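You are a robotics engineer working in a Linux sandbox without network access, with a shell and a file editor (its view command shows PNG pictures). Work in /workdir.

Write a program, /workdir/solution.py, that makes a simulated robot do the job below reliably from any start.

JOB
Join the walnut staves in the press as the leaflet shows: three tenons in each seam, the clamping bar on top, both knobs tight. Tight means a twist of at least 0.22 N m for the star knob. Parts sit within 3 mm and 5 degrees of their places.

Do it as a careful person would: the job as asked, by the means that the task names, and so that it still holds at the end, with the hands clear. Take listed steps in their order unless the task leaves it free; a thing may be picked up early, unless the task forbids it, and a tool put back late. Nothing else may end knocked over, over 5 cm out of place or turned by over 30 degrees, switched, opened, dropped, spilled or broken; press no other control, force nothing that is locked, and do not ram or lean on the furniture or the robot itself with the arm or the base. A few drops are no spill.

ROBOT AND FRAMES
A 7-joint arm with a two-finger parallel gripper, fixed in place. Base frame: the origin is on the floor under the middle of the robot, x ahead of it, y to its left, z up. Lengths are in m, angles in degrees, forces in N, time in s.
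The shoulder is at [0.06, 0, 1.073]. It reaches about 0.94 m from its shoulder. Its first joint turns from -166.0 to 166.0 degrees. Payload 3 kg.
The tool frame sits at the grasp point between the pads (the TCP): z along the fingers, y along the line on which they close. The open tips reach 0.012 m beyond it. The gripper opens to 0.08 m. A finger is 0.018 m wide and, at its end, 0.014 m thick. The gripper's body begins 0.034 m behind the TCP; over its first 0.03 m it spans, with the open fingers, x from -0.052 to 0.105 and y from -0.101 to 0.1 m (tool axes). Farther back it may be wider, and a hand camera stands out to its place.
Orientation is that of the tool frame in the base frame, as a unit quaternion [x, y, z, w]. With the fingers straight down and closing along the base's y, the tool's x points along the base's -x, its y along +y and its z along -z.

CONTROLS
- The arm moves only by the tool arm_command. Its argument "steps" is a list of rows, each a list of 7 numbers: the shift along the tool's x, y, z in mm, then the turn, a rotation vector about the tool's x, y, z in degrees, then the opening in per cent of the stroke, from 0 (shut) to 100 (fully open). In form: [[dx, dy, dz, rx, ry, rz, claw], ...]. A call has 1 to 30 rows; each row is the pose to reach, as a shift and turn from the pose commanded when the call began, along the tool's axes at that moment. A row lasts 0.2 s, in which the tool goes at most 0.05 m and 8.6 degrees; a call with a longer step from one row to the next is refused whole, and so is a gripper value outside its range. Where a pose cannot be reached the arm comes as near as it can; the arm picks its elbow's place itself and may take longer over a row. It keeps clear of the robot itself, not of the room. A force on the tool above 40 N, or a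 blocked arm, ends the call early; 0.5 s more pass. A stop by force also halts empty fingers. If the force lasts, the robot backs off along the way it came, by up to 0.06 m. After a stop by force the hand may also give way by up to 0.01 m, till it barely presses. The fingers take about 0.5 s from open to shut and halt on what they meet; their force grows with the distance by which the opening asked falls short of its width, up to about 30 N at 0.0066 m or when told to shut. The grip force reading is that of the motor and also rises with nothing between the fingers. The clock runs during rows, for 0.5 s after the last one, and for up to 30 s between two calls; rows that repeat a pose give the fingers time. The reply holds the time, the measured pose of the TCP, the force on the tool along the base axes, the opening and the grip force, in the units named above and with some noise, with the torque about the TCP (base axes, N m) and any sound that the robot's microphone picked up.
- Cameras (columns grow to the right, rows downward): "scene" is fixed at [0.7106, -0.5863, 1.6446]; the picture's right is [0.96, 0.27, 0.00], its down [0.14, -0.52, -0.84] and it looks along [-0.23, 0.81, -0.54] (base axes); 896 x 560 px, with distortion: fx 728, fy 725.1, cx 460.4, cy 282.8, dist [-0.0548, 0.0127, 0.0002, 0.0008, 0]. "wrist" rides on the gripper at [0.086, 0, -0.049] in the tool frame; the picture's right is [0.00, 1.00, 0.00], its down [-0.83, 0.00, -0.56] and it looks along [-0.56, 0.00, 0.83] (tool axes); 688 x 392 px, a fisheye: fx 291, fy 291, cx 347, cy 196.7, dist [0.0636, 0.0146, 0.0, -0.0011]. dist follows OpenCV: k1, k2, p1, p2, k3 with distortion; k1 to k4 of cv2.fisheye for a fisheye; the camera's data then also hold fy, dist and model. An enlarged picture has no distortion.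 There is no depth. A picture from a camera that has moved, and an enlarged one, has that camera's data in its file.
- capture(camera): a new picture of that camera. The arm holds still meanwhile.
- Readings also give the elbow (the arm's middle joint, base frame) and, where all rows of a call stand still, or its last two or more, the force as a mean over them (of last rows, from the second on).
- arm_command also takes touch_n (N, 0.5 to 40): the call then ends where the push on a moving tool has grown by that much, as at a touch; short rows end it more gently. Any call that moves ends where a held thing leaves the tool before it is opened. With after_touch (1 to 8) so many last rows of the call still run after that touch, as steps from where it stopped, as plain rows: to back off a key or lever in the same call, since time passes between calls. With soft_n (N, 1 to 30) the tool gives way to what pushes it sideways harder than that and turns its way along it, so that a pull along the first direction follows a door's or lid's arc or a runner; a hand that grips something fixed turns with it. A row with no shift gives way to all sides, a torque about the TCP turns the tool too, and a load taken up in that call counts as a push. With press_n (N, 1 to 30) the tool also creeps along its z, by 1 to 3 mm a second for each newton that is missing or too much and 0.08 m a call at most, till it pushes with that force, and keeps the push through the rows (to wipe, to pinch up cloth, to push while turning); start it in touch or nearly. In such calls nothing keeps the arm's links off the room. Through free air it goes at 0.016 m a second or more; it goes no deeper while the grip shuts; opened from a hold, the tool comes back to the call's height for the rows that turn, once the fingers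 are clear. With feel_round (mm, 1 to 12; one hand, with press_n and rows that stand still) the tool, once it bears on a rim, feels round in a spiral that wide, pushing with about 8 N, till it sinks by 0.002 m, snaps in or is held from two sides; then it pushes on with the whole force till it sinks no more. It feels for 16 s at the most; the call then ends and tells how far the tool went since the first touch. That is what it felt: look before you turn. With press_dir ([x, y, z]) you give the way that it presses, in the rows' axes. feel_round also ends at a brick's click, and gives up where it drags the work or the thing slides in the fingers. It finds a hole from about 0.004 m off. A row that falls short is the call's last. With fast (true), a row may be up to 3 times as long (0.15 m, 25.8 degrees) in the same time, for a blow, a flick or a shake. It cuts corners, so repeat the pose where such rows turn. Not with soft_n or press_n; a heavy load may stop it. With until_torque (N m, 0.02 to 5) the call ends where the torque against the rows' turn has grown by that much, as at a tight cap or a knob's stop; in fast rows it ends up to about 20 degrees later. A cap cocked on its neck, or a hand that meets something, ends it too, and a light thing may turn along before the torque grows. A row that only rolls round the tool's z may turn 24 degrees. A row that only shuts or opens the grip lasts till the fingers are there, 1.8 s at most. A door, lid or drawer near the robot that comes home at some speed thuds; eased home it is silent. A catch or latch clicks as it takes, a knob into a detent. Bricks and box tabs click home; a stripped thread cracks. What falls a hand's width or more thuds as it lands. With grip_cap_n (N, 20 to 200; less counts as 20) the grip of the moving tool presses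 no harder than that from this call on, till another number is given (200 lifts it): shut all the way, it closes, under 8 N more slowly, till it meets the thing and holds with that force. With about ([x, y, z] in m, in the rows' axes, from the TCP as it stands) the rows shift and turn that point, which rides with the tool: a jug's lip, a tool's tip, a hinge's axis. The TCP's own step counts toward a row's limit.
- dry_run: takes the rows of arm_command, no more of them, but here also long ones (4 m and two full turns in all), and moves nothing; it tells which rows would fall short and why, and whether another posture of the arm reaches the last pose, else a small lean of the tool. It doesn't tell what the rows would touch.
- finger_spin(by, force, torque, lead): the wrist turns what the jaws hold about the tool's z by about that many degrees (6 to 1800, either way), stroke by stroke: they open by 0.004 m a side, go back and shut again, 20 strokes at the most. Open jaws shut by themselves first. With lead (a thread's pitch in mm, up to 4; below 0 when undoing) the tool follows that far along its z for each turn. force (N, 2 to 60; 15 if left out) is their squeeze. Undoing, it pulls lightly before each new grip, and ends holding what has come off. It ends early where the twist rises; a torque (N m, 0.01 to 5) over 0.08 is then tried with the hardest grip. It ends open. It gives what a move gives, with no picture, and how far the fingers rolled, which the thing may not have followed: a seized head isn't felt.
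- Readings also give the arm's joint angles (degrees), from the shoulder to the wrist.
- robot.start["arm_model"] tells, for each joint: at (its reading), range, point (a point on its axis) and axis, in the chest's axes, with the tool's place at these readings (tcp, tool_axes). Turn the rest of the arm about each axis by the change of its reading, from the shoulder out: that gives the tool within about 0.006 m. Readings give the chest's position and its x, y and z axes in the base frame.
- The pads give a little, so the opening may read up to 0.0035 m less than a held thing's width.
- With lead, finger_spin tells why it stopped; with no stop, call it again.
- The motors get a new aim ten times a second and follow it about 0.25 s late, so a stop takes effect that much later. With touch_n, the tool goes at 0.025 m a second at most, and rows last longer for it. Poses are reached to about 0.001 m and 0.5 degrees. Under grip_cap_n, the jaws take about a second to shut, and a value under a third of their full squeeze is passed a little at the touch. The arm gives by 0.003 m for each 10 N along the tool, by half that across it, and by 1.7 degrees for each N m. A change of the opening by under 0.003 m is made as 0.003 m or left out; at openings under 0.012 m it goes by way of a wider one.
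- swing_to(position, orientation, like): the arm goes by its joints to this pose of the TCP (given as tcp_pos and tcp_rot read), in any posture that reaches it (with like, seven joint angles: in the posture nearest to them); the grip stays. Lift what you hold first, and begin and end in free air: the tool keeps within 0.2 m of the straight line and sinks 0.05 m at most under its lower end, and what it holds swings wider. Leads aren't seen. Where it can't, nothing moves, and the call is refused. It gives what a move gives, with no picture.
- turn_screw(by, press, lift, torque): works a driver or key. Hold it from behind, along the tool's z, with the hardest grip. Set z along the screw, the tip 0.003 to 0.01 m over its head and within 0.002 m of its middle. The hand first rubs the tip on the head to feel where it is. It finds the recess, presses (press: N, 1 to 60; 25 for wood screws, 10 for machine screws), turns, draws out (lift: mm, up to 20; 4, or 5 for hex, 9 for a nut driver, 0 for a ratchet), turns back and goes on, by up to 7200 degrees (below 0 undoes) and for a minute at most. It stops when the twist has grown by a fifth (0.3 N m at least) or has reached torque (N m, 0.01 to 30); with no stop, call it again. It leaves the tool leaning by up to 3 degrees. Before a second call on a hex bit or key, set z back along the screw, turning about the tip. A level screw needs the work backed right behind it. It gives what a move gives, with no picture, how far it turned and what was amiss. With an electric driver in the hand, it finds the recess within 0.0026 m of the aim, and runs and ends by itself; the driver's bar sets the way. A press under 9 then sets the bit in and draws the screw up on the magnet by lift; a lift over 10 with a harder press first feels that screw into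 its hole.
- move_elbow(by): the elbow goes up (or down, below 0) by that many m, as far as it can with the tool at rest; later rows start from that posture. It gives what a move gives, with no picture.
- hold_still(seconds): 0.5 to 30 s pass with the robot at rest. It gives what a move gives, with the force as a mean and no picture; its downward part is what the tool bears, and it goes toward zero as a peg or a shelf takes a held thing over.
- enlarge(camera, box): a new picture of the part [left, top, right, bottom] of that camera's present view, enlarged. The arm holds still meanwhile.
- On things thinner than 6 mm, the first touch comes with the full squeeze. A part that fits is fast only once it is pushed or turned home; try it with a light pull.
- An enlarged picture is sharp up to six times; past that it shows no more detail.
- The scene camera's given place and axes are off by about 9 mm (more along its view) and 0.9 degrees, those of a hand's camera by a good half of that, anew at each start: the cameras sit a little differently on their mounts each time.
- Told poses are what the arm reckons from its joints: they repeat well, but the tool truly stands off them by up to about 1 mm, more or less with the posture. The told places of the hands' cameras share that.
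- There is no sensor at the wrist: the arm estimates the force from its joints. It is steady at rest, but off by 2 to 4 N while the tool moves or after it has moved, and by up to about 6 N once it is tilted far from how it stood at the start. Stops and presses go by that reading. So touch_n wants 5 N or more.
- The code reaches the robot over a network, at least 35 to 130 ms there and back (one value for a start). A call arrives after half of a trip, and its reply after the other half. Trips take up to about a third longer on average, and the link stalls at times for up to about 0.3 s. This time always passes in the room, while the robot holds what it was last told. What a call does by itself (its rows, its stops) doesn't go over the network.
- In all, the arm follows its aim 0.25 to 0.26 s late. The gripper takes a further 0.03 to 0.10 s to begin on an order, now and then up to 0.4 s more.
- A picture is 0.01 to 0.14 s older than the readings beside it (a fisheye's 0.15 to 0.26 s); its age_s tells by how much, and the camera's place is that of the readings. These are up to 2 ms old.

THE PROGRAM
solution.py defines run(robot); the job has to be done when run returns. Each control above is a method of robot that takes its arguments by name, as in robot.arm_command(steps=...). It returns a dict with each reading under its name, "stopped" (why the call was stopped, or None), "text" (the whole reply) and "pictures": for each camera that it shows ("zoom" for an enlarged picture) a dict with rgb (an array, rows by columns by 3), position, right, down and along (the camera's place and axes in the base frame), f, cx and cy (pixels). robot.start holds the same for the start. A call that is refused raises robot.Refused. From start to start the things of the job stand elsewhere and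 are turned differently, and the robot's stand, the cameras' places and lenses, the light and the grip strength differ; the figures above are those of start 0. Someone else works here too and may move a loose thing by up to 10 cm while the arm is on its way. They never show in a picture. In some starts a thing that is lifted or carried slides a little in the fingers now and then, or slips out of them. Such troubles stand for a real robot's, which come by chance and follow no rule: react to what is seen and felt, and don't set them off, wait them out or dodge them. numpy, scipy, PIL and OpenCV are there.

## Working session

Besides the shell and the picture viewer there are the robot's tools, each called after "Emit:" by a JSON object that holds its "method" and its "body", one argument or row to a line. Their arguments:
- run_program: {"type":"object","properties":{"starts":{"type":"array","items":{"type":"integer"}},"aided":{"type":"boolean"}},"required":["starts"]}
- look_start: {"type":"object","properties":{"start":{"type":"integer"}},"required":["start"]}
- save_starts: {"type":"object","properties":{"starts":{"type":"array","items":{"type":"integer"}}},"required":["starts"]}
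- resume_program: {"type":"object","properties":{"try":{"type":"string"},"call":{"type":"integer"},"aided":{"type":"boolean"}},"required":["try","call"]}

Start 0 reads:
time_s: 0.0
tcp_pos: [0.08, 0.4109, 1.1606]
tcp_rot: [-0.001, 1.0, -0.001, 0.0]
force: [0.0, 0.0, 0.0]
moment: [0.0, 0.0, 0.0]
width: 0.08
grasp_force: 0.1
joint angles: [70.7, -27.6, 13.8, 132.3, 6.5, 74.8, 81.2]
elbow: [0.017, -0.0639, 1.3897]
chest position: [0.0001, 0.0001, 1.0731]
chest axes: [[1.0, 0.0, 0.0], [0.0, 1.0, 0.0], [0.0, 0.0, 1.0]]
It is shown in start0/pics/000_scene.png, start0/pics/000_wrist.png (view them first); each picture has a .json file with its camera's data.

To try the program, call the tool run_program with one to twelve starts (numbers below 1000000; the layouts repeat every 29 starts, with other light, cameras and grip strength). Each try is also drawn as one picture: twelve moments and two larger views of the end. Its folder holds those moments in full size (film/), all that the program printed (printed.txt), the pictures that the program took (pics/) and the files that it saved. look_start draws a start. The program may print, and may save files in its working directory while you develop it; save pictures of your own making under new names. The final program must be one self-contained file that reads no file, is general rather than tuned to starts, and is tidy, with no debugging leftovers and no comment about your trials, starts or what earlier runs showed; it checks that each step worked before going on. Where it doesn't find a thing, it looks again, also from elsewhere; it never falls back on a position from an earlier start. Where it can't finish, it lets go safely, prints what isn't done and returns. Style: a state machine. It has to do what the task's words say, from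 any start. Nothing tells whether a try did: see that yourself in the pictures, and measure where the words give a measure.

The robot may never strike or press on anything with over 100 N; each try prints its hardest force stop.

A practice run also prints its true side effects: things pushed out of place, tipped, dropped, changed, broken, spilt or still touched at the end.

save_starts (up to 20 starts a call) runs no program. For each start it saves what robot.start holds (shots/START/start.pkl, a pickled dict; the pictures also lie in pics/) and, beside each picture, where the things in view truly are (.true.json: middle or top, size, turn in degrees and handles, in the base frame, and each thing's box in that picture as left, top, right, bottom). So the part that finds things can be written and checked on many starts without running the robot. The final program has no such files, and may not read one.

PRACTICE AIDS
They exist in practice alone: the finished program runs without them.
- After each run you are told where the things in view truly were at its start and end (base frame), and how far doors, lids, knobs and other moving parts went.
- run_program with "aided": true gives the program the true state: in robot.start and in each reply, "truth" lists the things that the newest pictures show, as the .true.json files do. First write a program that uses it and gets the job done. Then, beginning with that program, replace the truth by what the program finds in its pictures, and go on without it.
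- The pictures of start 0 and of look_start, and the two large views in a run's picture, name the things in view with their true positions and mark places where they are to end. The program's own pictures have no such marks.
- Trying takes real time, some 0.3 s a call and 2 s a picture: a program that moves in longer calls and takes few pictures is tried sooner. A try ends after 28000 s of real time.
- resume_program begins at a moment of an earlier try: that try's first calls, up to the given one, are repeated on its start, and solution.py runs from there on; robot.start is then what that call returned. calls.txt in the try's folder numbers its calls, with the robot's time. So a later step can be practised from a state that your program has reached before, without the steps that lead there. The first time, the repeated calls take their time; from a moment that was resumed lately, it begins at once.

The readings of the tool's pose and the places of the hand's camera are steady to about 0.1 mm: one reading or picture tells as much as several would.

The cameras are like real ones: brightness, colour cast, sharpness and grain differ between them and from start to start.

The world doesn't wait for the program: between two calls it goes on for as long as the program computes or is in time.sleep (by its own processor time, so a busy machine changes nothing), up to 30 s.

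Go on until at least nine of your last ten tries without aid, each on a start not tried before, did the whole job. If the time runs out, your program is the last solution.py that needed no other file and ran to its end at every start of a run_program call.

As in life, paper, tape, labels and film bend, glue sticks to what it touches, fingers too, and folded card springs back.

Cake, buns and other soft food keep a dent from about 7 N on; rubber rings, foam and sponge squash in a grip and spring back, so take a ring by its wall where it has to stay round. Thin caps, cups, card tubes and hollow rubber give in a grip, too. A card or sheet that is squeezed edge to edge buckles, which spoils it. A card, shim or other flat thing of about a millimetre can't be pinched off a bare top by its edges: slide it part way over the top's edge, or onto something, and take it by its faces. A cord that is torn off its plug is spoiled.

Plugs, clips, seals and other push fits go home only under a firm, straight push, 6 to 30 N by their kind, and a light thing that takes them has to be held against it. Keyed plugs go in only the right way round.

```bash
cd /workdir && ls -laR . | head -50 && cat start0/pics/*.json; nproc; free -g; python3 -V; pip list 2>/dev/null
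```

```text
.:
total 16
drwxr-xr-x  4 agent agent 4096 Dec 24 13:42 .
drwxr-xr-x 22 root  root  4096 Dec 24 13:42 ..
drwxr-xr-x  2 agent agent 4096 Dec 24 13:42 pics
drwxr-xr-x  3 agent agent 4096 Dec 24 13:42 start0

./pics:
total 8
drwxr-xr-x 2 agent agent 4096 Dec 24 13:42 .
drwxr-xr-x 4 agent agent 4096 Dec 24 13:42 ..

./start0:
total 12
drwxr-xr-x 3 agent agent 4096 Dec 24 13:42 .
drwxr-xr-x 4 agent agent 4096 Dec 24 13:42 ..
drwxr-xr-x 2 agent agent 4096 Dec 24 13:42 pics

./start0/pics:
total 1144
drwxr-xr-x 2 agent agent   4096 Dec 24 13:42 .
drwxr-xr-x 3 agent agent   4096 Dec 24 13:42 ..
-rw-r--r-- 1 agent agent    274 Jan  1  1970 000_scene.json
-rw-r--r-- 1 agent agent 738131 Jan  1  1970 000_scene.png
-rw-r--r-- 1 agent agent    268 Jan  1  1970 000_wrist.json
-rw-r--r-- 1 agent agent 412598 Jan  1  1970 000_wrist.png
{"position": [0.7106, -0.5863, 1.6446], "right": [0.963, 0.2694, 0.0], "down": [0.145, -0.5183, -0.8428], "along": [-0.2271, 0.8116, -0.5382], "f": 728.0, "cx": 460.4, "cy": 282.8, "fy": 725.1, "dist": [-0.0548, 0.0127, 0.0002, 0.0008, 0], "model": "radial", "age_s": 0.073}{"position": [-0.0067, 0.412, 1.2097], "right": [-0.0021, 1.0, -0.0045], "down": [0.8271, 0.0043, 0.562], "along": [0.562, -0.0025, -0.8271], "f": 291.0, "cx": 347.0, "cy": 196.7, "fy": 291.0, "dist": [0.0636, 0.0146, 0.0, -0.0011], "model": "fisheye", "age_s": 0.208}2
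               total        used        free      shared  buff/cache   available
Mem:               3           0           3           0           0           3
Swap:              0           0           0
Python 3.13.15
```

View /workdir/start0/pics/000_scene.png

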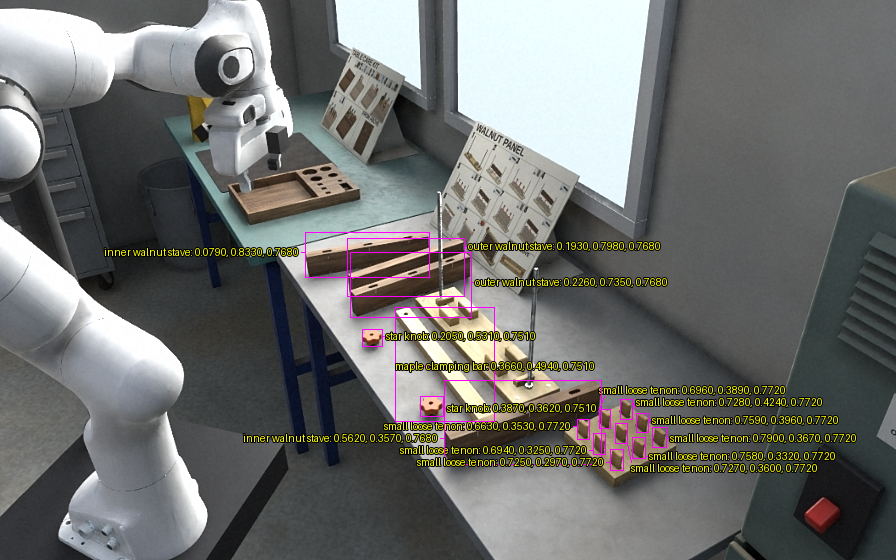

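View /workdir/start0/pics/000_wrist.png

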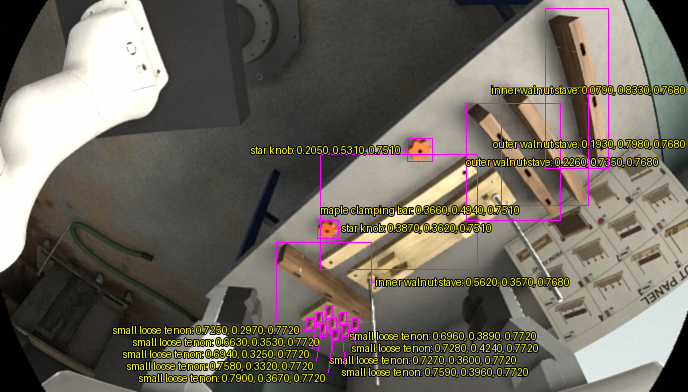

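Emit:
{"method": "save_starts", "body": {
  "starts": [0,1,2,3,4,5,6,7,8,9,10,11,12,13,14,15,16,17,18,19]
}}

```text
shots/0: start.pkl, pics/000_scene.true.json, pics/000_wrist.true.json
shots/1: start.pkl, pics/000_scene.true.json, pics/000_wrist.true.json
shots/2: start.pkl, pics/000_scene.true.json, pics/000_wrist.true.json
shots/3: start.pkl, pics/000_scene.true.json, pics/000_wrist.true.json
shots/4: start.pkl, pics/000_scene.true.json, pics/000_wrist.true.json
shots/5: start.pkl, pics/000_scene.true.json, pics/000_wrist.true.json
shots/6: start.pkl, pics/000_scene.true.json, pics/000_wrist.true.json
shots/7: start.pkl, pics/000_scene.true.json, pics/000_wrist.true.json
shots/8: start.pkl, pics/000_scene.true.json, pics/000_wrist.true.json
shots/9: start.pkl, pics/000_scene.true.json, pics/000_wrist.true.json
shots/10: start.pkl, pics/000_scene.true.json, pics/000_wrist.true.json
shots/11: start.pkl, pics/000_scene.true.json, pics/000_wrist.true.json
shots/12: start.pkl, pics/000_scene.true.json, pics/000_wrist.true.json
shots/13: start.pkl, pics/000_scene.true.json, pics/000_wrist.true.json
shots/14: start.pkl, pics/000_scene.true.json, pics/000_wrist.true.json
shots/15: start.pkl, pics/000_scene.true.json, pics/000_wrist.true.json
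shots/16: start.pkl, pics/000_scene.true.json, pics/000_wrist.true.json
shots/17: start.pkl, pics/000_scene.true.json, pics/000_wrist.true.json
shots/18: start.pkl, pics/000_scene.true.json, pics/000_wrist.true.json
shots/19: start.pkl, pics/000_scene.true.json, pics/000_wrist.true.json
```

```bash
cd /workdir && ls -R shots | head -40; cat shots/0/pics/*scene.true.json; python3 -c "
import pickle
d=pickle.load(open('shots/0/start.pkl','rb'))
for k,v in d.items():
    if k=='pictures':
        for c,p in v.items(): print(c,{a:(b.shape if hasattr(b,'shape') and a=='rgb' else b) for a,b in p.items()})
    else: print(k,v)
"; python3 -c "import cv2,scipy,numpy,PIL;print(cv2.__version__,scipy.__version__,numpy.__version__,PIL.__version__)"
```

```text
shots:
0
1
10
11
12
13
14
15
16
17
18
19
2
3
4
5
6
7
8
9

shots/0:
pics
start.pkl

shots/0/pics:
000_scene.json
000_scene.png
000_scene.true.json
000_wrist.json
000_wrist.png
000_wrist.true.json

shots/1:
pics
start.pkl

shots/1/pics:
000_scene.json
{"time_s": 0.0, "things": [{"name": "outer walnut stave", "centre": [0.226, 0.735, 0.768], "size": [0.3, 0.024, 0.056], "yaw": 49.0, "tilt": 0, "foot_top_z": [0.74, 0.796], "box": [350, 252, 471, 317]}, {"name": "small loose tenon", "centre": [0.663, 0.353, 0.772], "size": [0.022, 0.008, 0.04], "yaw": -43.0, "tilt": 0, "foot_top_z": [0.752, 0.792], "box": [577, 419, 589, 439]}, {"name": "small loose tenon", "centre": [0.696, 0.389, 0.772], "size": [0.022, 0.008, 0.04], "yaw": -43.0, "tilt": 0, "foot_top_z": [0.752, 0.792], "box": [599, 409, 610, 428]}, {"name": "small loose tenon", "centre": [0.728, 0.424, 0.772], "size": [0.022, 0.008, 0.04], "yaw": -43.0, "tilt": 0, "foot_top_z": [0.752, 0.792], "box": [620, 399, 632, 419]}, {"name": "inner walnut stave", "centre": [0.079, 0.833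, 0.768], "size": [0.3, 0.024, 0.056], "yaw": 35.0, "tilt": 0, "foot_top_z": [0.74, 0.796], "box": [305, 232, 429, 277]}, {"name": "small loose tenon", "centre": [0.694, 0.325, 0.772], "size": [0.022, 0.008, 0.04], "yaw": -43.0, "tilt": 0, "foot_top_z": [0.752, 0.792], "box": [593, 433, 605, 454]}, {"name": "small loose tenon", "centre": [0.727, 0.36, 0.772], "size": [0.022, 0.008, 0.04], "yaw": -43.0, "tilt": 0, "foot_top_z": [0.752, 0.792], "box": [615, 423, 627, 443]}, {"name": "small loose tenon", "centre": [0.759, 0.396, 0.772], "size": [0.022, 0.008, 0.04], "yaw": -43.0, "tilt": 0, "foot_top_z": [0.752, 0.792], "box": [636, 413, 648, 432]}, {"name": "inner walnut stave", "centre": [0.562, 0.357, 0.768], "size": [0.3, 0.024, 0.056], "yaw": 41.0, "tilt": 0, "foot_top_z": [0.74, 0.796], "box": [444, 380, 601, 464]}, {"name": "small loose tenon", "centre": [0.725, 0.297, 0.772], "size": [0.022, 0.008, 0.04], "yaw": -43.0, "tilt": 0, "foot_top_z": [0.752, 0.792], "box": [610, 449, 623, 470]}, {"name": "small loose tenon", "centre": [0.758, 0.332, 0.772], "size": [0.022, 0.008, 0.04], "yaw": -43.0, "tilt": 0, "foot_top_z": [0.752, 0.792], "box": [632, 437, 645, 458]}, {"name": "small loose tenon", "centre": [0.79, 0.367, 0.772], "size": [0.022, 0.008, 0.04], "yaw": -43.0, "tilt": 0, "foot_top_z": [0.752, 0.792], "box": [652, 427, 666, 447]}, {"name": "outer walnut stave", "centre": [0.193, 0.798, 0.768], "size": [0.3, 0.024, 0.056], "yaw": 49.0, "tilt": 180, "foot_top_z": [0.74, 0.796], "box": [347, 238, 464, 296]}, {"name": "maple clamping bar", "centre": [0.366, 0.494, 0.751], "size": [0.39, 0.032, 0.022], "yaw": -48.0, "tilt": 0, "foot_top_z": [0.74, 0.762], "box": [395, 307, 494, 421]}, {"name": "star knob", "centre": [0.205, 0.531, 0.751], "size": [0.042, 0.038, 0.023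], "yaw": -28.0, "tilt": 0, "foot_top_z": [0.74, 0.763], "box": [362, 329, 382, 346]}, {"name": "star knob", "centre": [0.387, 0.362, 0.751], "size": [0.042, 0.038, 0.023], "yaw": 141.0, "tilt": 0, "foot_top_z": [0.74, 0.763], "box": [420, 396, 443, 416]}]}stopped None
text time_s: 0.0
tcp_pos: [0.08, 0.4109, 1.1606]
tcp_rot: [-0.001, 1.0, -0.001, 0.0]
force: [0.0, 0.0, 0.0]
moment: [0.0, 0.0, 0.0]
width: 0.08
grasp_force: 0.1
joint angles: [70.7, -27.6, 13.8, 132.3, 6.5, 74.8, 81.2]
elbow: [0.017, -0.0639, 1.3897]
chest position: [0.0001, 0.0001, 1.0731]
chest axes: [[1.0, 0.0, 0.0], [0.0, 1.0, 0.0], [0.0, 0.0, 1.0]]
time_s 0.0
tcp_pos [0.08, 0.4109, 1.1606]
tcp_rot [-0.001, 1.0, -0.001, 0.0]
force [0.0, 0.0, 0.0]
moment [0.0, 0.0, 0.0]
width 0.08
grasp_force 0.1
joint angles [70.7, -27.6, 13.8, 132.3, 6.5, 74.8, 81.2]
elbow [0.017, -0.0639, 1.3897]
chest position [0.0001, 0.0001, 1.0731]
chest axes [[1.0, 0.0, 0.0], [0.0, 1.0, 0.0], [0.0, 0.0, 1.0]]
scene {'position': array([ 0.7106, -0.5863,  1.6446]), 'right': array([0.963 , 0.2694, 0.    ]), 'down': array([ 0.145 , -0.5183, -0.8428]), 'along': array([-0.2271,  0.8116, -0.5382]), 'f': 728.0, 'cx': 460.4, 'cy': 282.8, 'fy': 725.1, 'dist': array([-0.0548,  0.0127,  0.0002,  0.0008,  0.    ]), 'model': 'radial', 'age_s': 0.073, 'rgb': (560, 896, 3)}
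wrist {'position': array([-0.0067,  0.412 ,  1.2097]), 'right': array([-0.0021,  1.    , -0.0045]), 'down': array([0.8271, 0.0043, 0.562 ]), 'along': array([ 0.562 , -0.0025, -0.8271]), 'f': 291.0, 'cx': 347.0, 'cy': 196.7, 'fy': 291.0, 'dist': array([ 0.0636,  0.0146,  0.    , -0.0011]), 'model': 'fisheye', 'age_s': 0.208, 'rgb': (392, 688, 3)}
arm_model {'at': [70.7, -27.55, 13.82, 132.31, 6.53, 74.75, 81.2], 'range': [[-164.0, 164.0], [-99.0, 99.0], [-164.0, 164.0], [6.0, 174.0], [-164.0, 164.0], [-33.0, 179.0], [-209.0, 119.0]], 'point': [[0.06, 0.0, 0.0], [0.06, 0.0, 0.0], [0.0117, -0.138, 0.2802], [0.0166, -0.0644, 0.3172], [0.0668, 0.3245, 0.2946], [0.0668, 0.3245, 0.2946], [0.0803, 0.4112, 0.1875]], 'axis': [[0.0, 0.0, 1.0], [-0.9438, 0.3305, 0.0], [-0.1529, -0.4366, 0.8866], [-0.9865, 0.1211, -0.1105], [0.1466, 0.9531, -0.2647], [-0.9884, 0.1518, -0.0008], [0.0006, -0.0018, -1.0]], 'slides': [False, False, False, False, False, False, False], 'tcp': [0.0803, 0.4111, 0.0875], 'tool_axes': [[-1.0, -0.0012, -0.0006], [-0.0012, 1.0, -0.0018], [0.0006, -0.0018, -1.0]]}
4.12.0 1.16.1 2.3.5 12.3.0
```

Emit:
{"method": "save_starts", "body": {
  "starts": [20,21,22,23,24,25,26,27,28,29,30,31,32,33,34,35,36,37,38,39]
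}}

```text
shots/20: start.pkl, pics/000_scene.true.json, pics/000_wrist.true.json
shots/21: start.pkl, pics/000_scene.true.json, pics/000_wrist.true.json
shots/22: start.pkl, pics/000_scene.true.json, pics/000_wrist.true.json
shots/23: start.pkl, pics/000_scene.true.json, pics/000_wrist.true.json
shots/24: start.pkl, pics/000_scene.true.json, pics/000_wrist.true.json
shots/25: start.pkl, pics/000_scene.true.json, pics/000_wrist.true.json
shots/26: start.pkl, pics/000_scene.true.json, pics/000_wrist.true.json
shots/27: start.pkl, pics/000_scene.true.json, pics/000_wrist.true.json
shots/28: start.pkl, pics/000_scene.true.json, pics/000_wrist.true.json
shots/29: start.pkl, pics/000_scene.true.json, pics/000_wrist.true.json
shots/30: start.pkl, pics/000_scene.true.json, pics/000_wrist.true.json
shots/31: start.pkl, pics/000_scene.true.json, pics/000_wrist.true.json
shots/32: start.pkl, pics/000_scene.true.json, pics/000_wrist.true.json
shots/33: start.pkl, pics/000_scene.true.json, pics/000_wrist.true.json
shots/34: start.pkl, pics/000_scene.true.json, pics/000_wrist.true.json
shots/35: start.pkl, pics/000_scene.true.json, pics/000_wrist.true.json
shots/36: start.pkl, pics/000_scene.true.json, pics/000_wrist.true.json
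shots/37: start.pkl, pics/000_scene.true.json, pics/000_wrist.true.json
shots/38: start.pkl, pics/000_scene.true.json, pics/000_wrist.true.json
shots/39: start.pkl, pics/000_scene.true.json, pics/000_wrist.true.json
```

```bash
cd /workdir && mkdir -p dev view && cat > dev/mont.py <<'E'
import pickle,numpy as np,cv2,sys
def mont(ims,cols,w):
    ims=[cv2.resize(i,(w,int(i.shape[0]*w/i.shape[1])),interpolation=cv2.INTER_AREA if w<i.shape[1] else cv2.INTER_CUBIC) for i in ims]
    h=max(i.shape[0] for i in ims)
    ims=[np.pad(i,((0,h-i.shape[0]),(0,0),(0,0))) for i in ims]
    while len(ims)%cols: ims.append(np.zeros_like(ims[0]))
    return np.vstack([np.hstack(ims[i:i+cols]) for i in range(0,len(ims),cols)])
if __name__=='__main__':
    cam=sys.argv[1]; a,b=int(sys.argv[2]),int(sys.argv[3])
    ims=[]
    for s in range(a,b):
        d=pickle.load(open(f'shots/{s}/start.pkl','rb'))
        im=d['pictures'][cam]['rgb'][:,:,::-1].copy()
        cv2.putText(im,str(s),(10,40),0,1.2,(0,255,255),2); ims.append(im)
    cv2.imwrite('view/m.png',mont(ims,3,640))
E
python3 dev/mont.py scene 0 12
```

```text
(no output)
```

View /workdir/view/m.png

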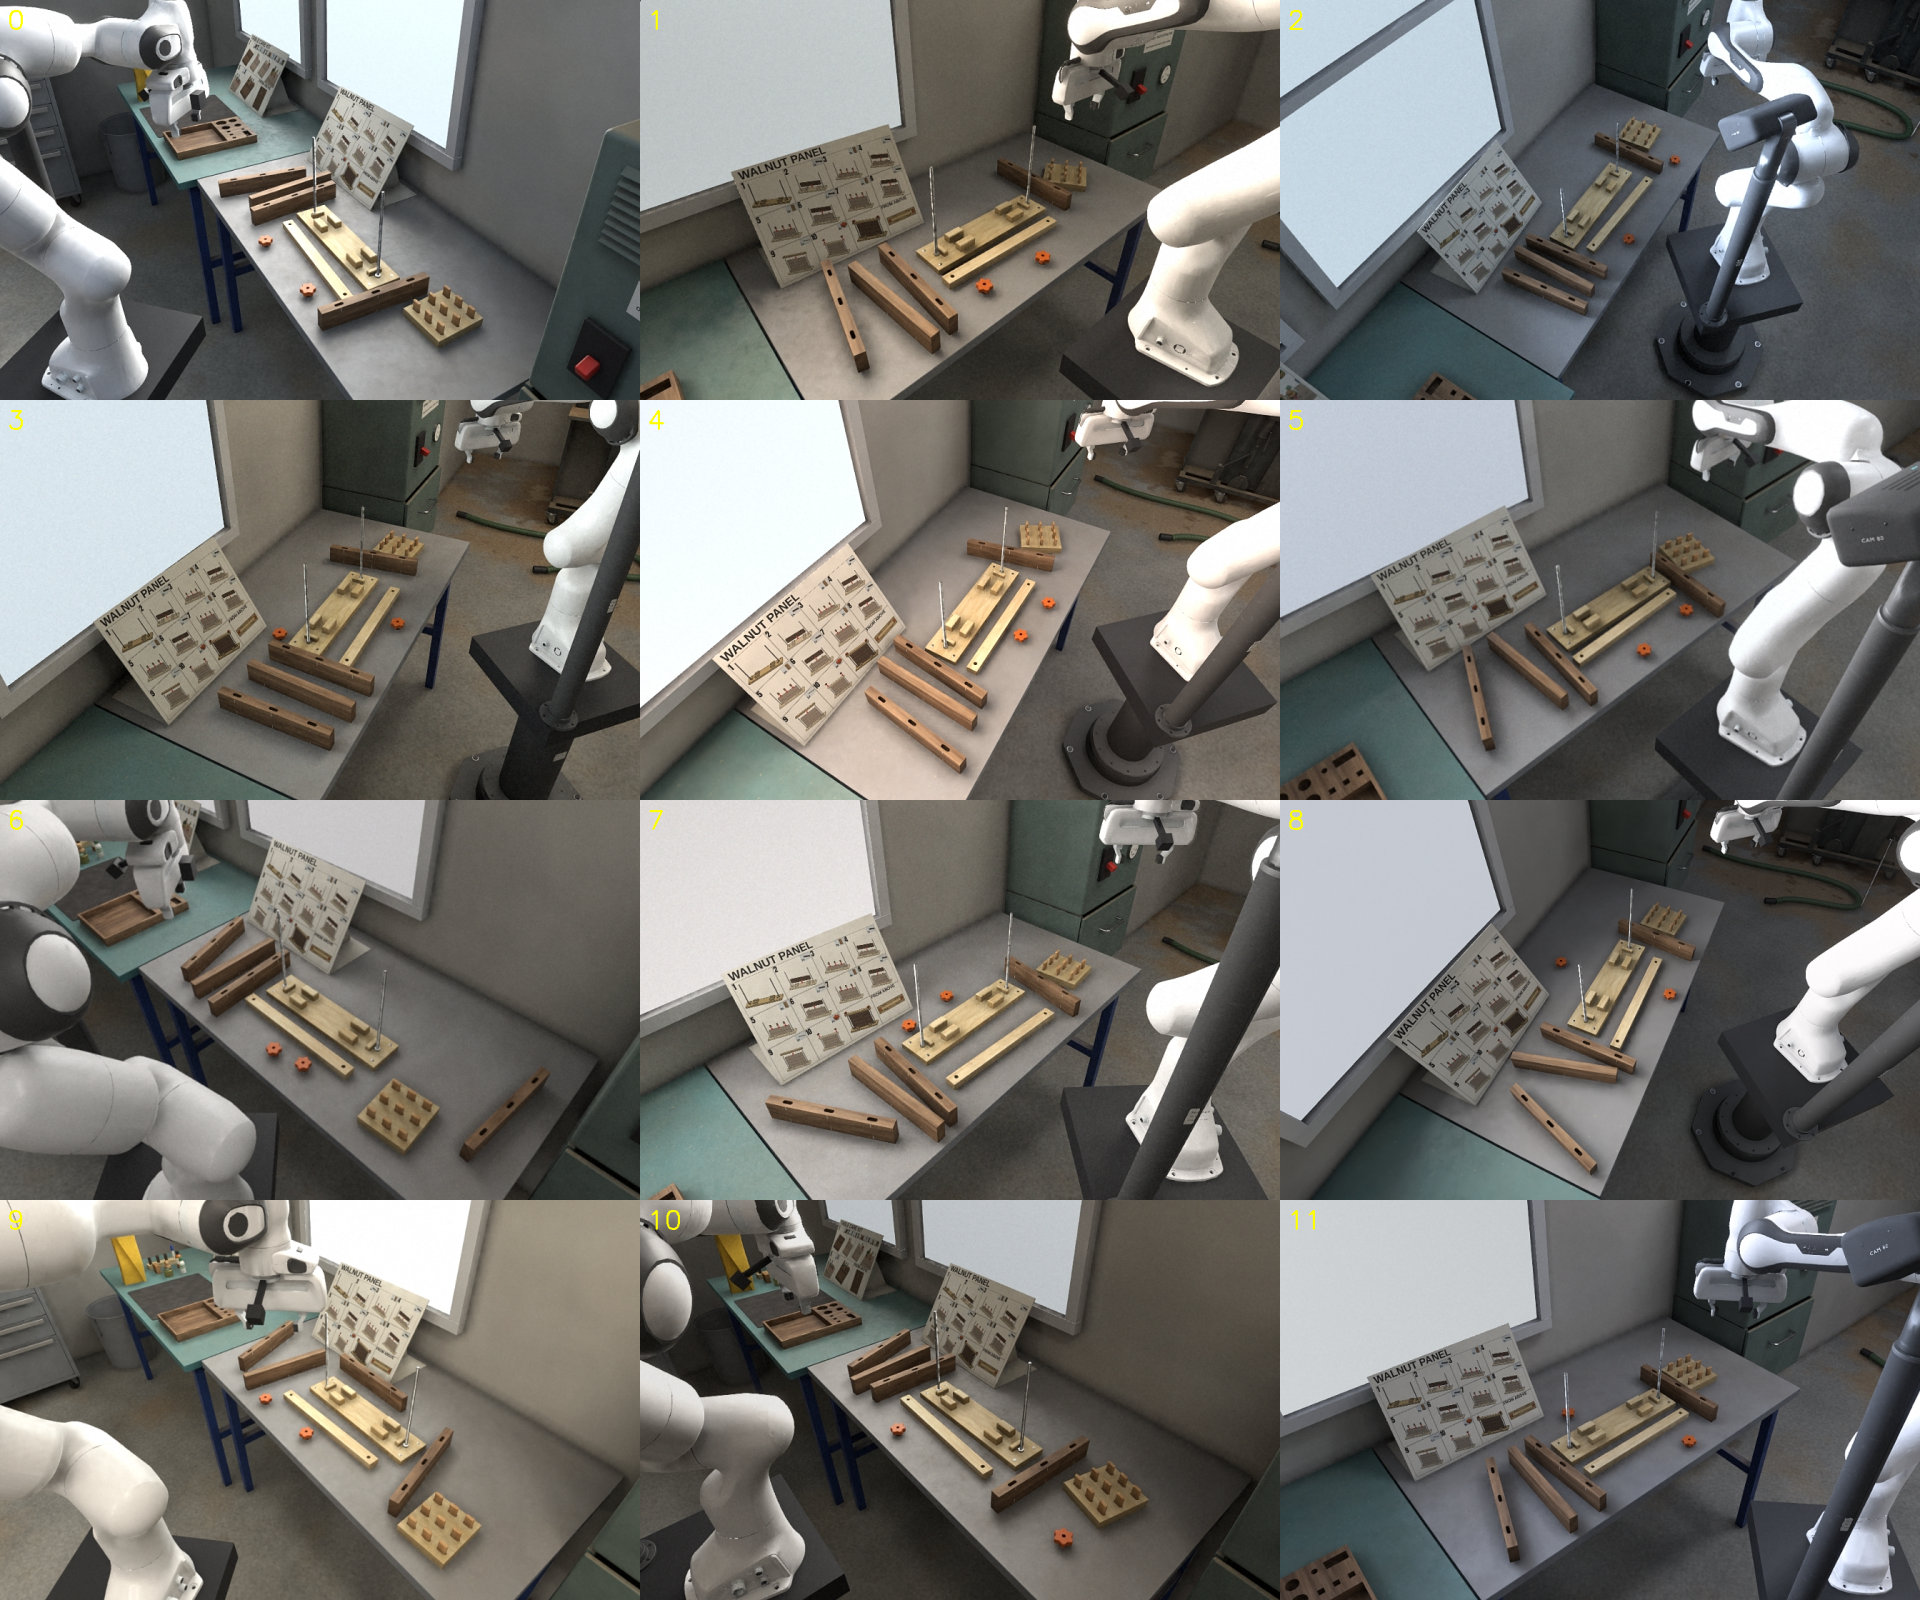

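```bash
cd /workdir && python3 dev/mont.py scene 12 30 && cat > solution.py <<'E'
def run(robot):
    for box in ([120,170,410,410],[130,190,270,310],[240,180,380,300],[150,280,290,400],[260,260,400,380],[370,170,600,410],[380,300,500,400],[470,250,590,350],[530,200,640,280],[440,370,520,430],[240,330,460,530]):
        r=robot.enlarge(camera="scene",box=box)
        p=r['pictures']['zoom']
        print(r['text'], {k:(v if k!='rgb' else v.shape) for k,v in p.items()})
E
```

```text
(no output)
```

View /workdir/view/m.png

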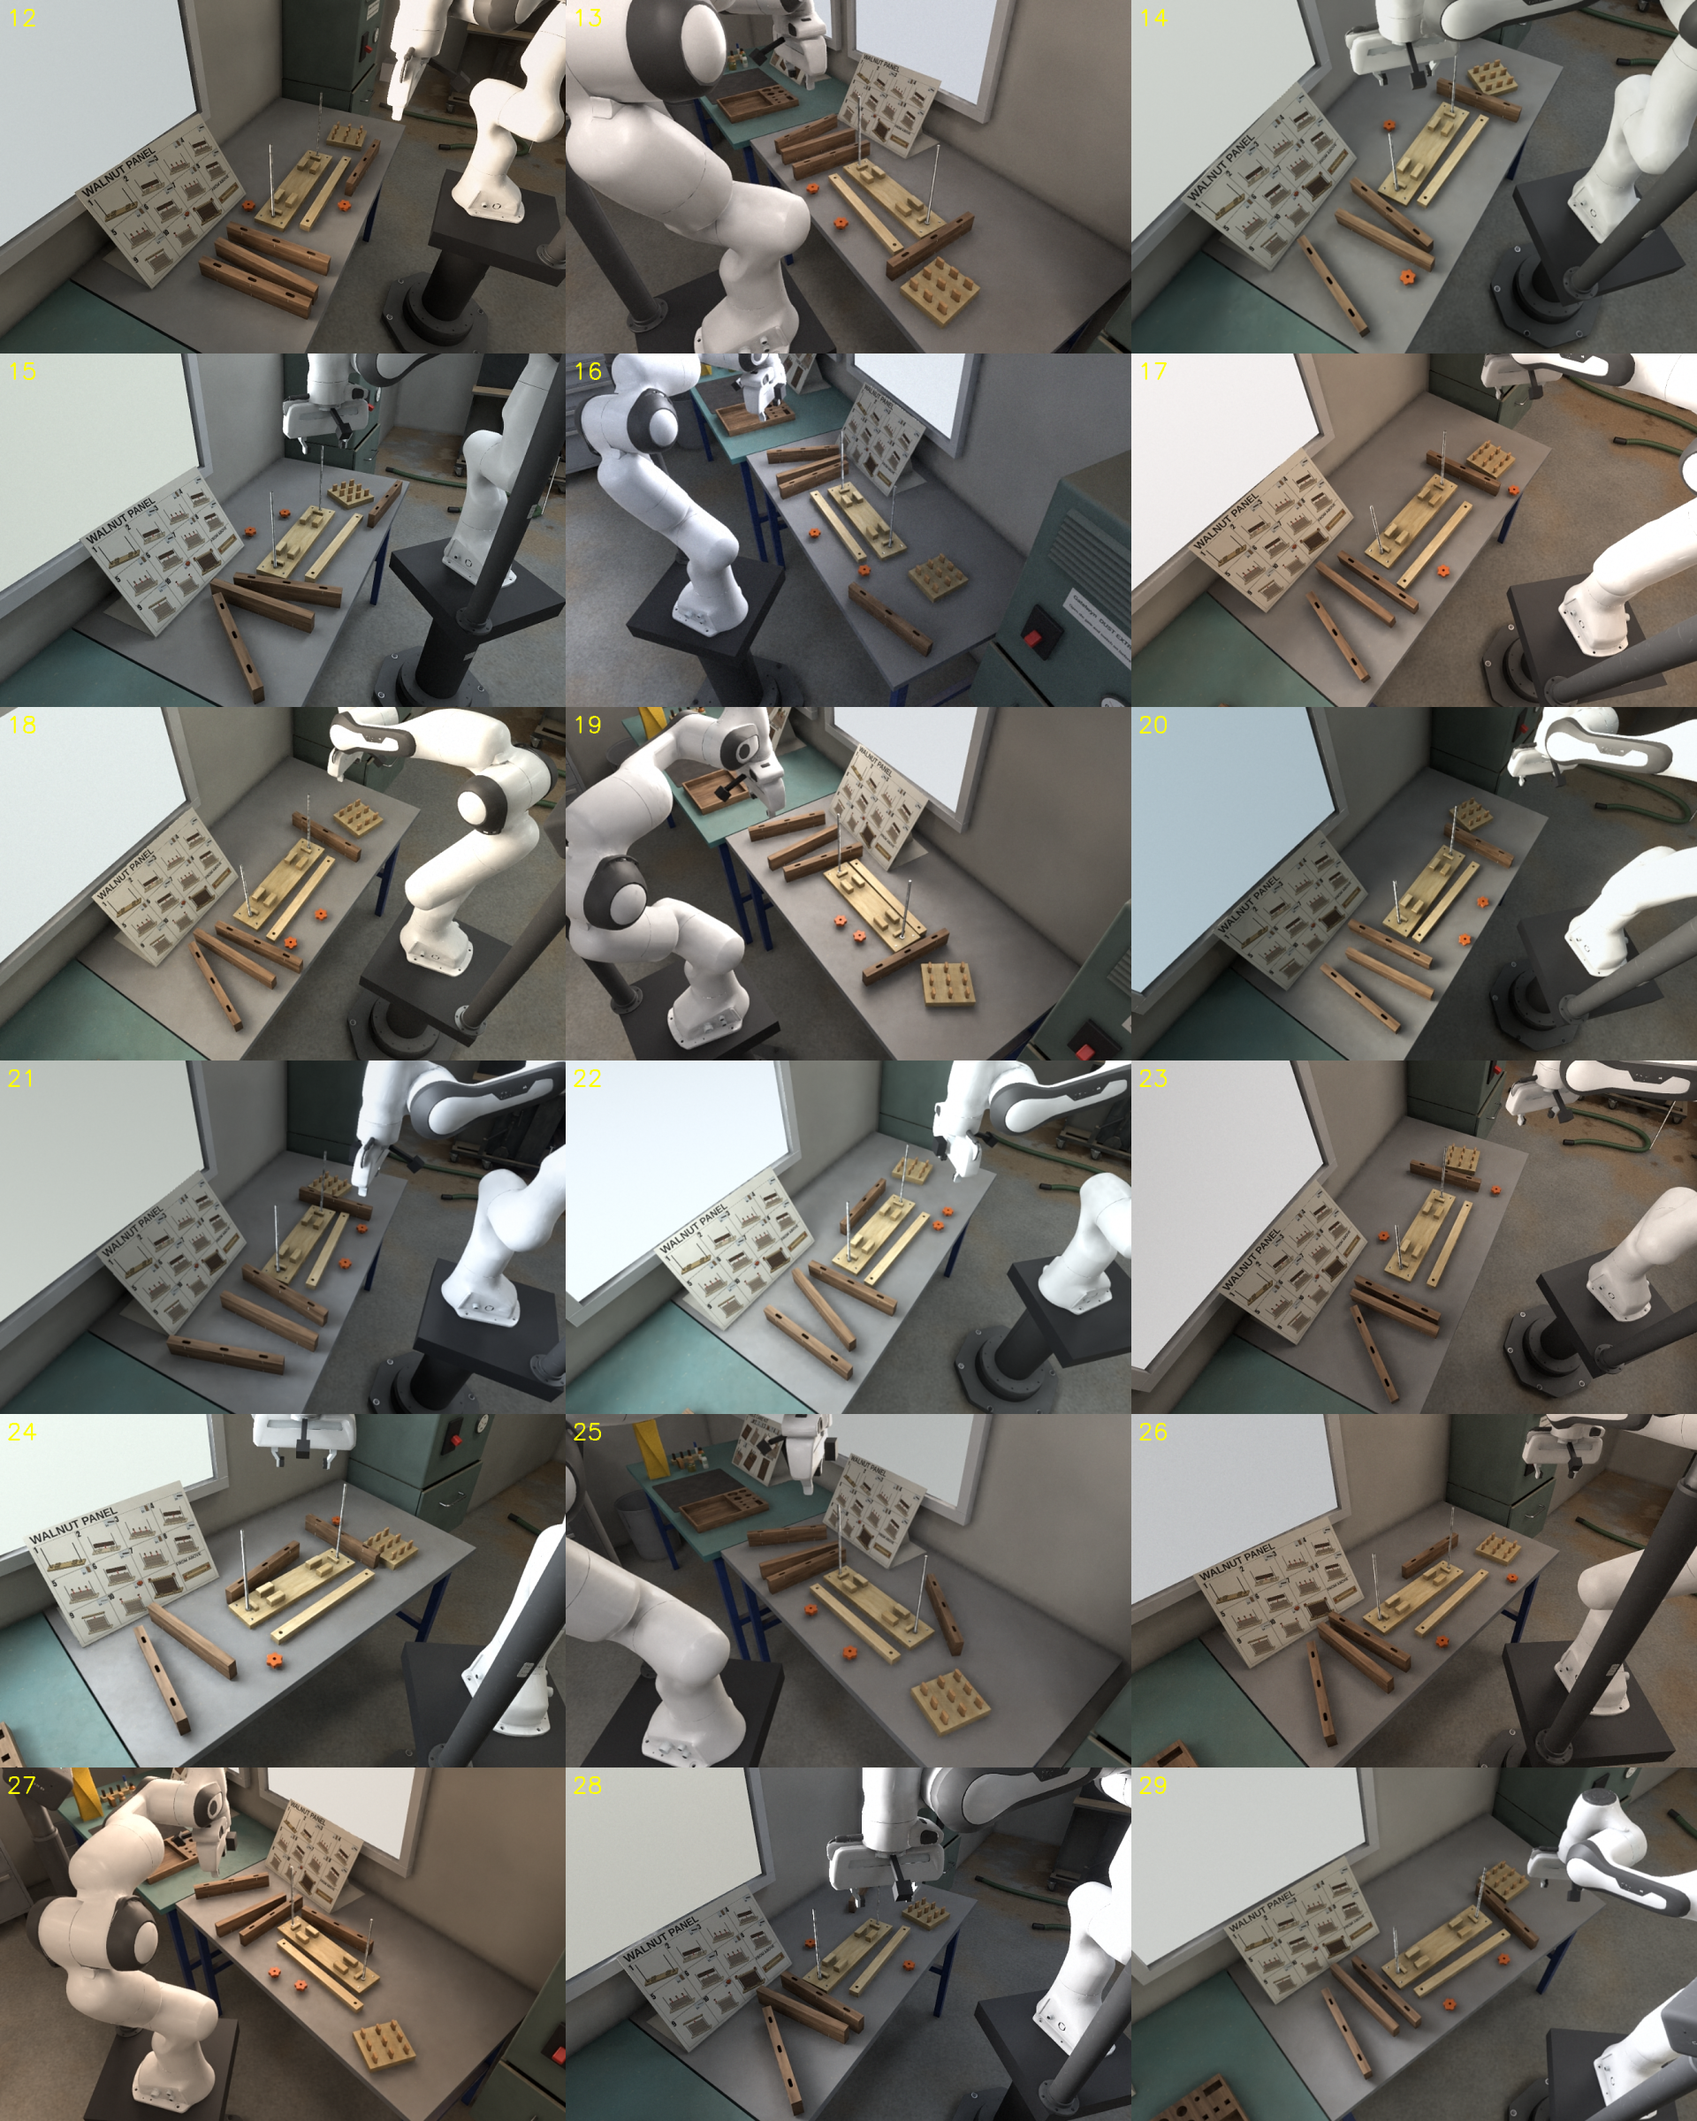

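Emit:
{"method": "run_program", "body": {
  "starts": [1]
}}

```text
start 1: the program ran to its end; ended at 2 s after 11 calls; force stops 0; side effects: none; picture: runs/003_start1/film.png
truly, at the start (base frame, m): outer walnut stave middle [0.502, 0.344, 0.768], turned -2.0 degrees; small loose tenon middle [0.531, -0.336, 0.772], turned -55.0 degrees; small loose tenon middle [0.571, -0.308, 0.772], turned -55.0 degrees; small loose tenon middle [0.61, -0.281, 0.772], turned -55.0 degrees; inner walnut stave middle [0.545, 0.509, 0.768], turned -13.0 degrees; small loose tenon middle [0.556, -0.37, 0.772], turned -55.0 degrees; small loose tenon middle [0.595, -0.343, 0.772], turned -55.0 degrees; small loose tenon middle [0.634, -0.315, 0.772], turned -55.0 degrees; inner walnut stave middle [0.628, -0.209, 0.768], turned 0.0 degrees; small loose tenon middle [0.58, -0.404, 0.772], turned -55.0 degrees; small loose tenon middle [0.619, -0.377, 0.772], turned -55.0 degrees; small loose tenon middle [0.658, -0.349, 0.772], turned -55.0 degrees; outer walnut stave middle [0.49, 0.418, 0.768], turned 5.0 degrees; maple clamping bar middle [0.467, 0.081, 0.751], turned -91.0 degrees; star knob middle [0.4, 0.216, 0.751], turned -140.0 degrees; star knob middle [0.375, 0.034, 0.751], turned -55.0 degrees
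truly, at the end (base frame, m): outer walnut stave middle [0.502, 0.344, 0.768], turned -2.0 degrees; small loose tenon middle [0.531, -0.336, 0.772], turned -55.0 degrees; small loose tenon middle [0.571, -0.308, 0.772], turned -55.0 degrees; small loose tenon middle [0.61, -0.281, 0.772], turned -55.0 degrees; inner walnut stave middle [0.545, 0.509, 0.768], turned -13.0 degrees; small loose tenon middle [0.556, -0.37, 0.772], turned -55.0 degrees; small loose tenon middle [0.595, -0.343, 0.772], turned -55.0 degrees; small loose tenon middle [0.634, -0.315, 0.772], turned -55.0 degrees; inner walnut stave middle [0.628, -0.209, 0.768], turned 0.0 degrees; small loose tenon middle [0.58, -0.404, 0.772], turned -55.0 degrees; small loose tenon middle [0.619, -0.377, 0.772], turned -55.0 degrees; small loose tenon middle [0.658, -0.349, 0.772], turned -55.0 degrees; outer walnut stave middle [0.49, 0.418, 0.768], turned 5.0 degrees; maple clamping bar middle [0.467, 0.081, 0.751], turned -91.0 degrees; star knob middle [0.4, 0.216, 0.751], turned -140.0 degrees; star knob middle [0.375, 0.034, 0.751], turned -55.0 degrees
y': 482.4, 'age_s': 0.023, 'rgb': (563, 896, 3)}
4.59 times; it has an f, cx and cy of its own {'position': array([-0.0942,  0.6972,  1.4653]), 'right': array([-0.6672, -0.7448,  0.    ]), 'down': array([-0.4271,  0.3826, -0.8192]), 'along': array([ 0.6102, -0.5466, -0.5734]), 'f': 2665.1, 'cx': 1567.2, 'cy': 13.3, 'age_s': 0.039, 'rgb': (563, 896, 3)}
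4.64 times; it has an f, cx and cy of its own {'position': array([-0.0942,  0.6972,  1.4653]), 'right': array([-0.6672, -0.7448,  0.    ]), 'down': array([-0.4271,  0.3826, -0.8192]), 'along': array([ 0.6102, -0.5466, -0.5734]), 'f': 2691.5, 'cx': 1056.9, 'cy': 107.0, 'age_s': 0.022, 'rgb': (563, 896, 3)}
2.33 times; it has an f, cx and cy of its own {'position': array([-0.0942,  0.6972,  1.4653]), 'right': array([-0.6672, -0.7448,  0.    ]), 'down': array([-0.4271,  0.3826, -0.8192]), 'along': array([ 0.6102, -0.5466, -0.5734]), 'f': 1350.1, 'cx': 390.4, 'cy': 264.6, 'age_s': 0.029, 'rgb': (563, 896, 3)}
5.59 times; it has an f, cx and cy of its own {'position': array([-0.0942,  0.6972,  1.4653]), 'right': array([-0.6672, -0.7448,  0.    ]), 'down': array([-0.4271,  0.3826, -0.8192]), 'along': array([ 0.6102, -0.5466, -0.5734]), 'f': 3244.5, 'cx': 562.6, 'cy': -96.6, 'age_s': 0.045, 'rgb': (563, 896, 3)}
5.59 times; it has an f, cx and cy of its own {'position': array([-0.0942,  0.6972,  1.4653]), 'right': array([-0.6672, -0.7448,  0.    ]), 'down': array([-0.4271,  0.3826, -0.8192]), 'along': array([ 0.6102, -0.5466, -0.5734]), 'f': 3247.3, 'cx': 57.4, 'cy': 184.5, 'age_s': 0.028, 'rgb': (563, 896, 3)}
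6.98 times; it has an f, cx and cy of its own {'position': array([-0.0942,  0.6972,  1.4653]), 'right': array([-0.6672, -0.7448,  0.    ]), 'down': array([-0.4271,  0.3826, -0.8192]), 'along': array([ 0.6102, -0.5466, -0.5734]), 'f': 4048.7, 'cx': -425.1, 'cy': 582.9, 'age_s': 0.045, 'rgb': (563, 896, 3)}
9.27 times; it has an f, cx and cy of its own {'position': array([-0.0942,  0.6972,  1.4653]), 'right': array([-0.6672, -0.7448,  0.    ]), 'down': array([-0.4271,  0.3826, -0.8192]), 'along': array([ 0.6102, -0.5466, -0.5734]), 'f': 5383.0, 'cx': 265.9, 'cy': -812.7, 'age_s': 0.051, 'rgb': (563, 896, 3)}
2.75 times; it has an f, cx and cy of its own {'position': array([-0.0942,  0.6972,  1.4653]), 'right': array([-0.6672, -0.7448,  0.    ]), 'down': array([-0.4271,  0.3826, -0.8192]), 'along': array([ 0.6102, -0.5466, -0.5734]), 'f': 1593.7, 'cx': 756.8, 'cy': -130.3, 'age_s': 0.024, 'rgb': (563, 896, 3)}
```

```bash
cd /workdir && ls runs/003_start1 runs/003_start1/*; cat runs/003_start1/calls.txt; python3 - <<'E'
import cv2,glob,sys
sys.path.insert(0,'dev')
from mont import mont
f=sorted(glob.glob('runs/003_start1/pics/*zoom*.png'));print(f)
cv2.imwrite('view/m.png',mont([cv2.imread(x) for x in f[1:5]],2,896))
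cv2.imwrite('view/m2.png',mont([cv2.imread(x) for x in f[5:11]],2,896))
E
```

```text
runs/003_start1/calls.txt
runs/003_start1/film.png
runs/003_start1/printed.txt
runs/003_start1/solution.py

runs/003_start1:
calls.txt
film
film.png
pics
printed.txt
solution.py

runs/003_start1/film:
00_0s.png
01_0s.png
02_0s.png
03_0s.png
04_0s.png
05_0s.png
06_2s.png
07_2s.png
08_2s.png
09_2s.png
10_2s.png
11_2s.png

runs/003_start1/pics:
000_scene.json
000_scene.png
000_wrist.json
000_wrist.png
001_zoom.json
001_zoom.png
002_zoom.json
002_zoom.png
003_zoom.json
003_zoom.png
004_zoom.json
004_zoom.png
005_zoom.json
005_zoom.png
006_zoom.json
006_zoom.png
007_zoom.json
007_zoom.png
008_zoom.json
008_zoom.png
009_zoom.json
009_zoom.png
010_zoom.json
010_zoom.png
011_zoom.json
011_zoom.png
1 0.1 s enlarge
2 0.2 s enlarge
3 0.4 s enlarge
4 0.5 s enlarge
5 0.7 s enlarge
6 0.8 s enlarge
7 1.0 s enlarge
8 1.1 s enlarge
9 1.3 s enlarge
10 1.4 s enlarge
11 1.6 s enlarge
['runs/003_start1/pics/001_zoom.png', 'runs/003_start1/pics/002_zoom.png', 'runs/003_start1/pics/003_zoom.png', 'runs/003_start1/pics/004_zoom.png', 'runs/003_start1/pics/005_zoom.png', 'runs/003_start1/pics/006_zoom.png', 'runs/003_start1/pics/007_zoom.png', 'runs/003_start1/pics/008_zoom.png', 'runs/003_start1/pics/009_zoom.png', 'runs/003_start1/pics/010_zoom.png', 'runs/003_start1/pics/011_zoom.png']
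```

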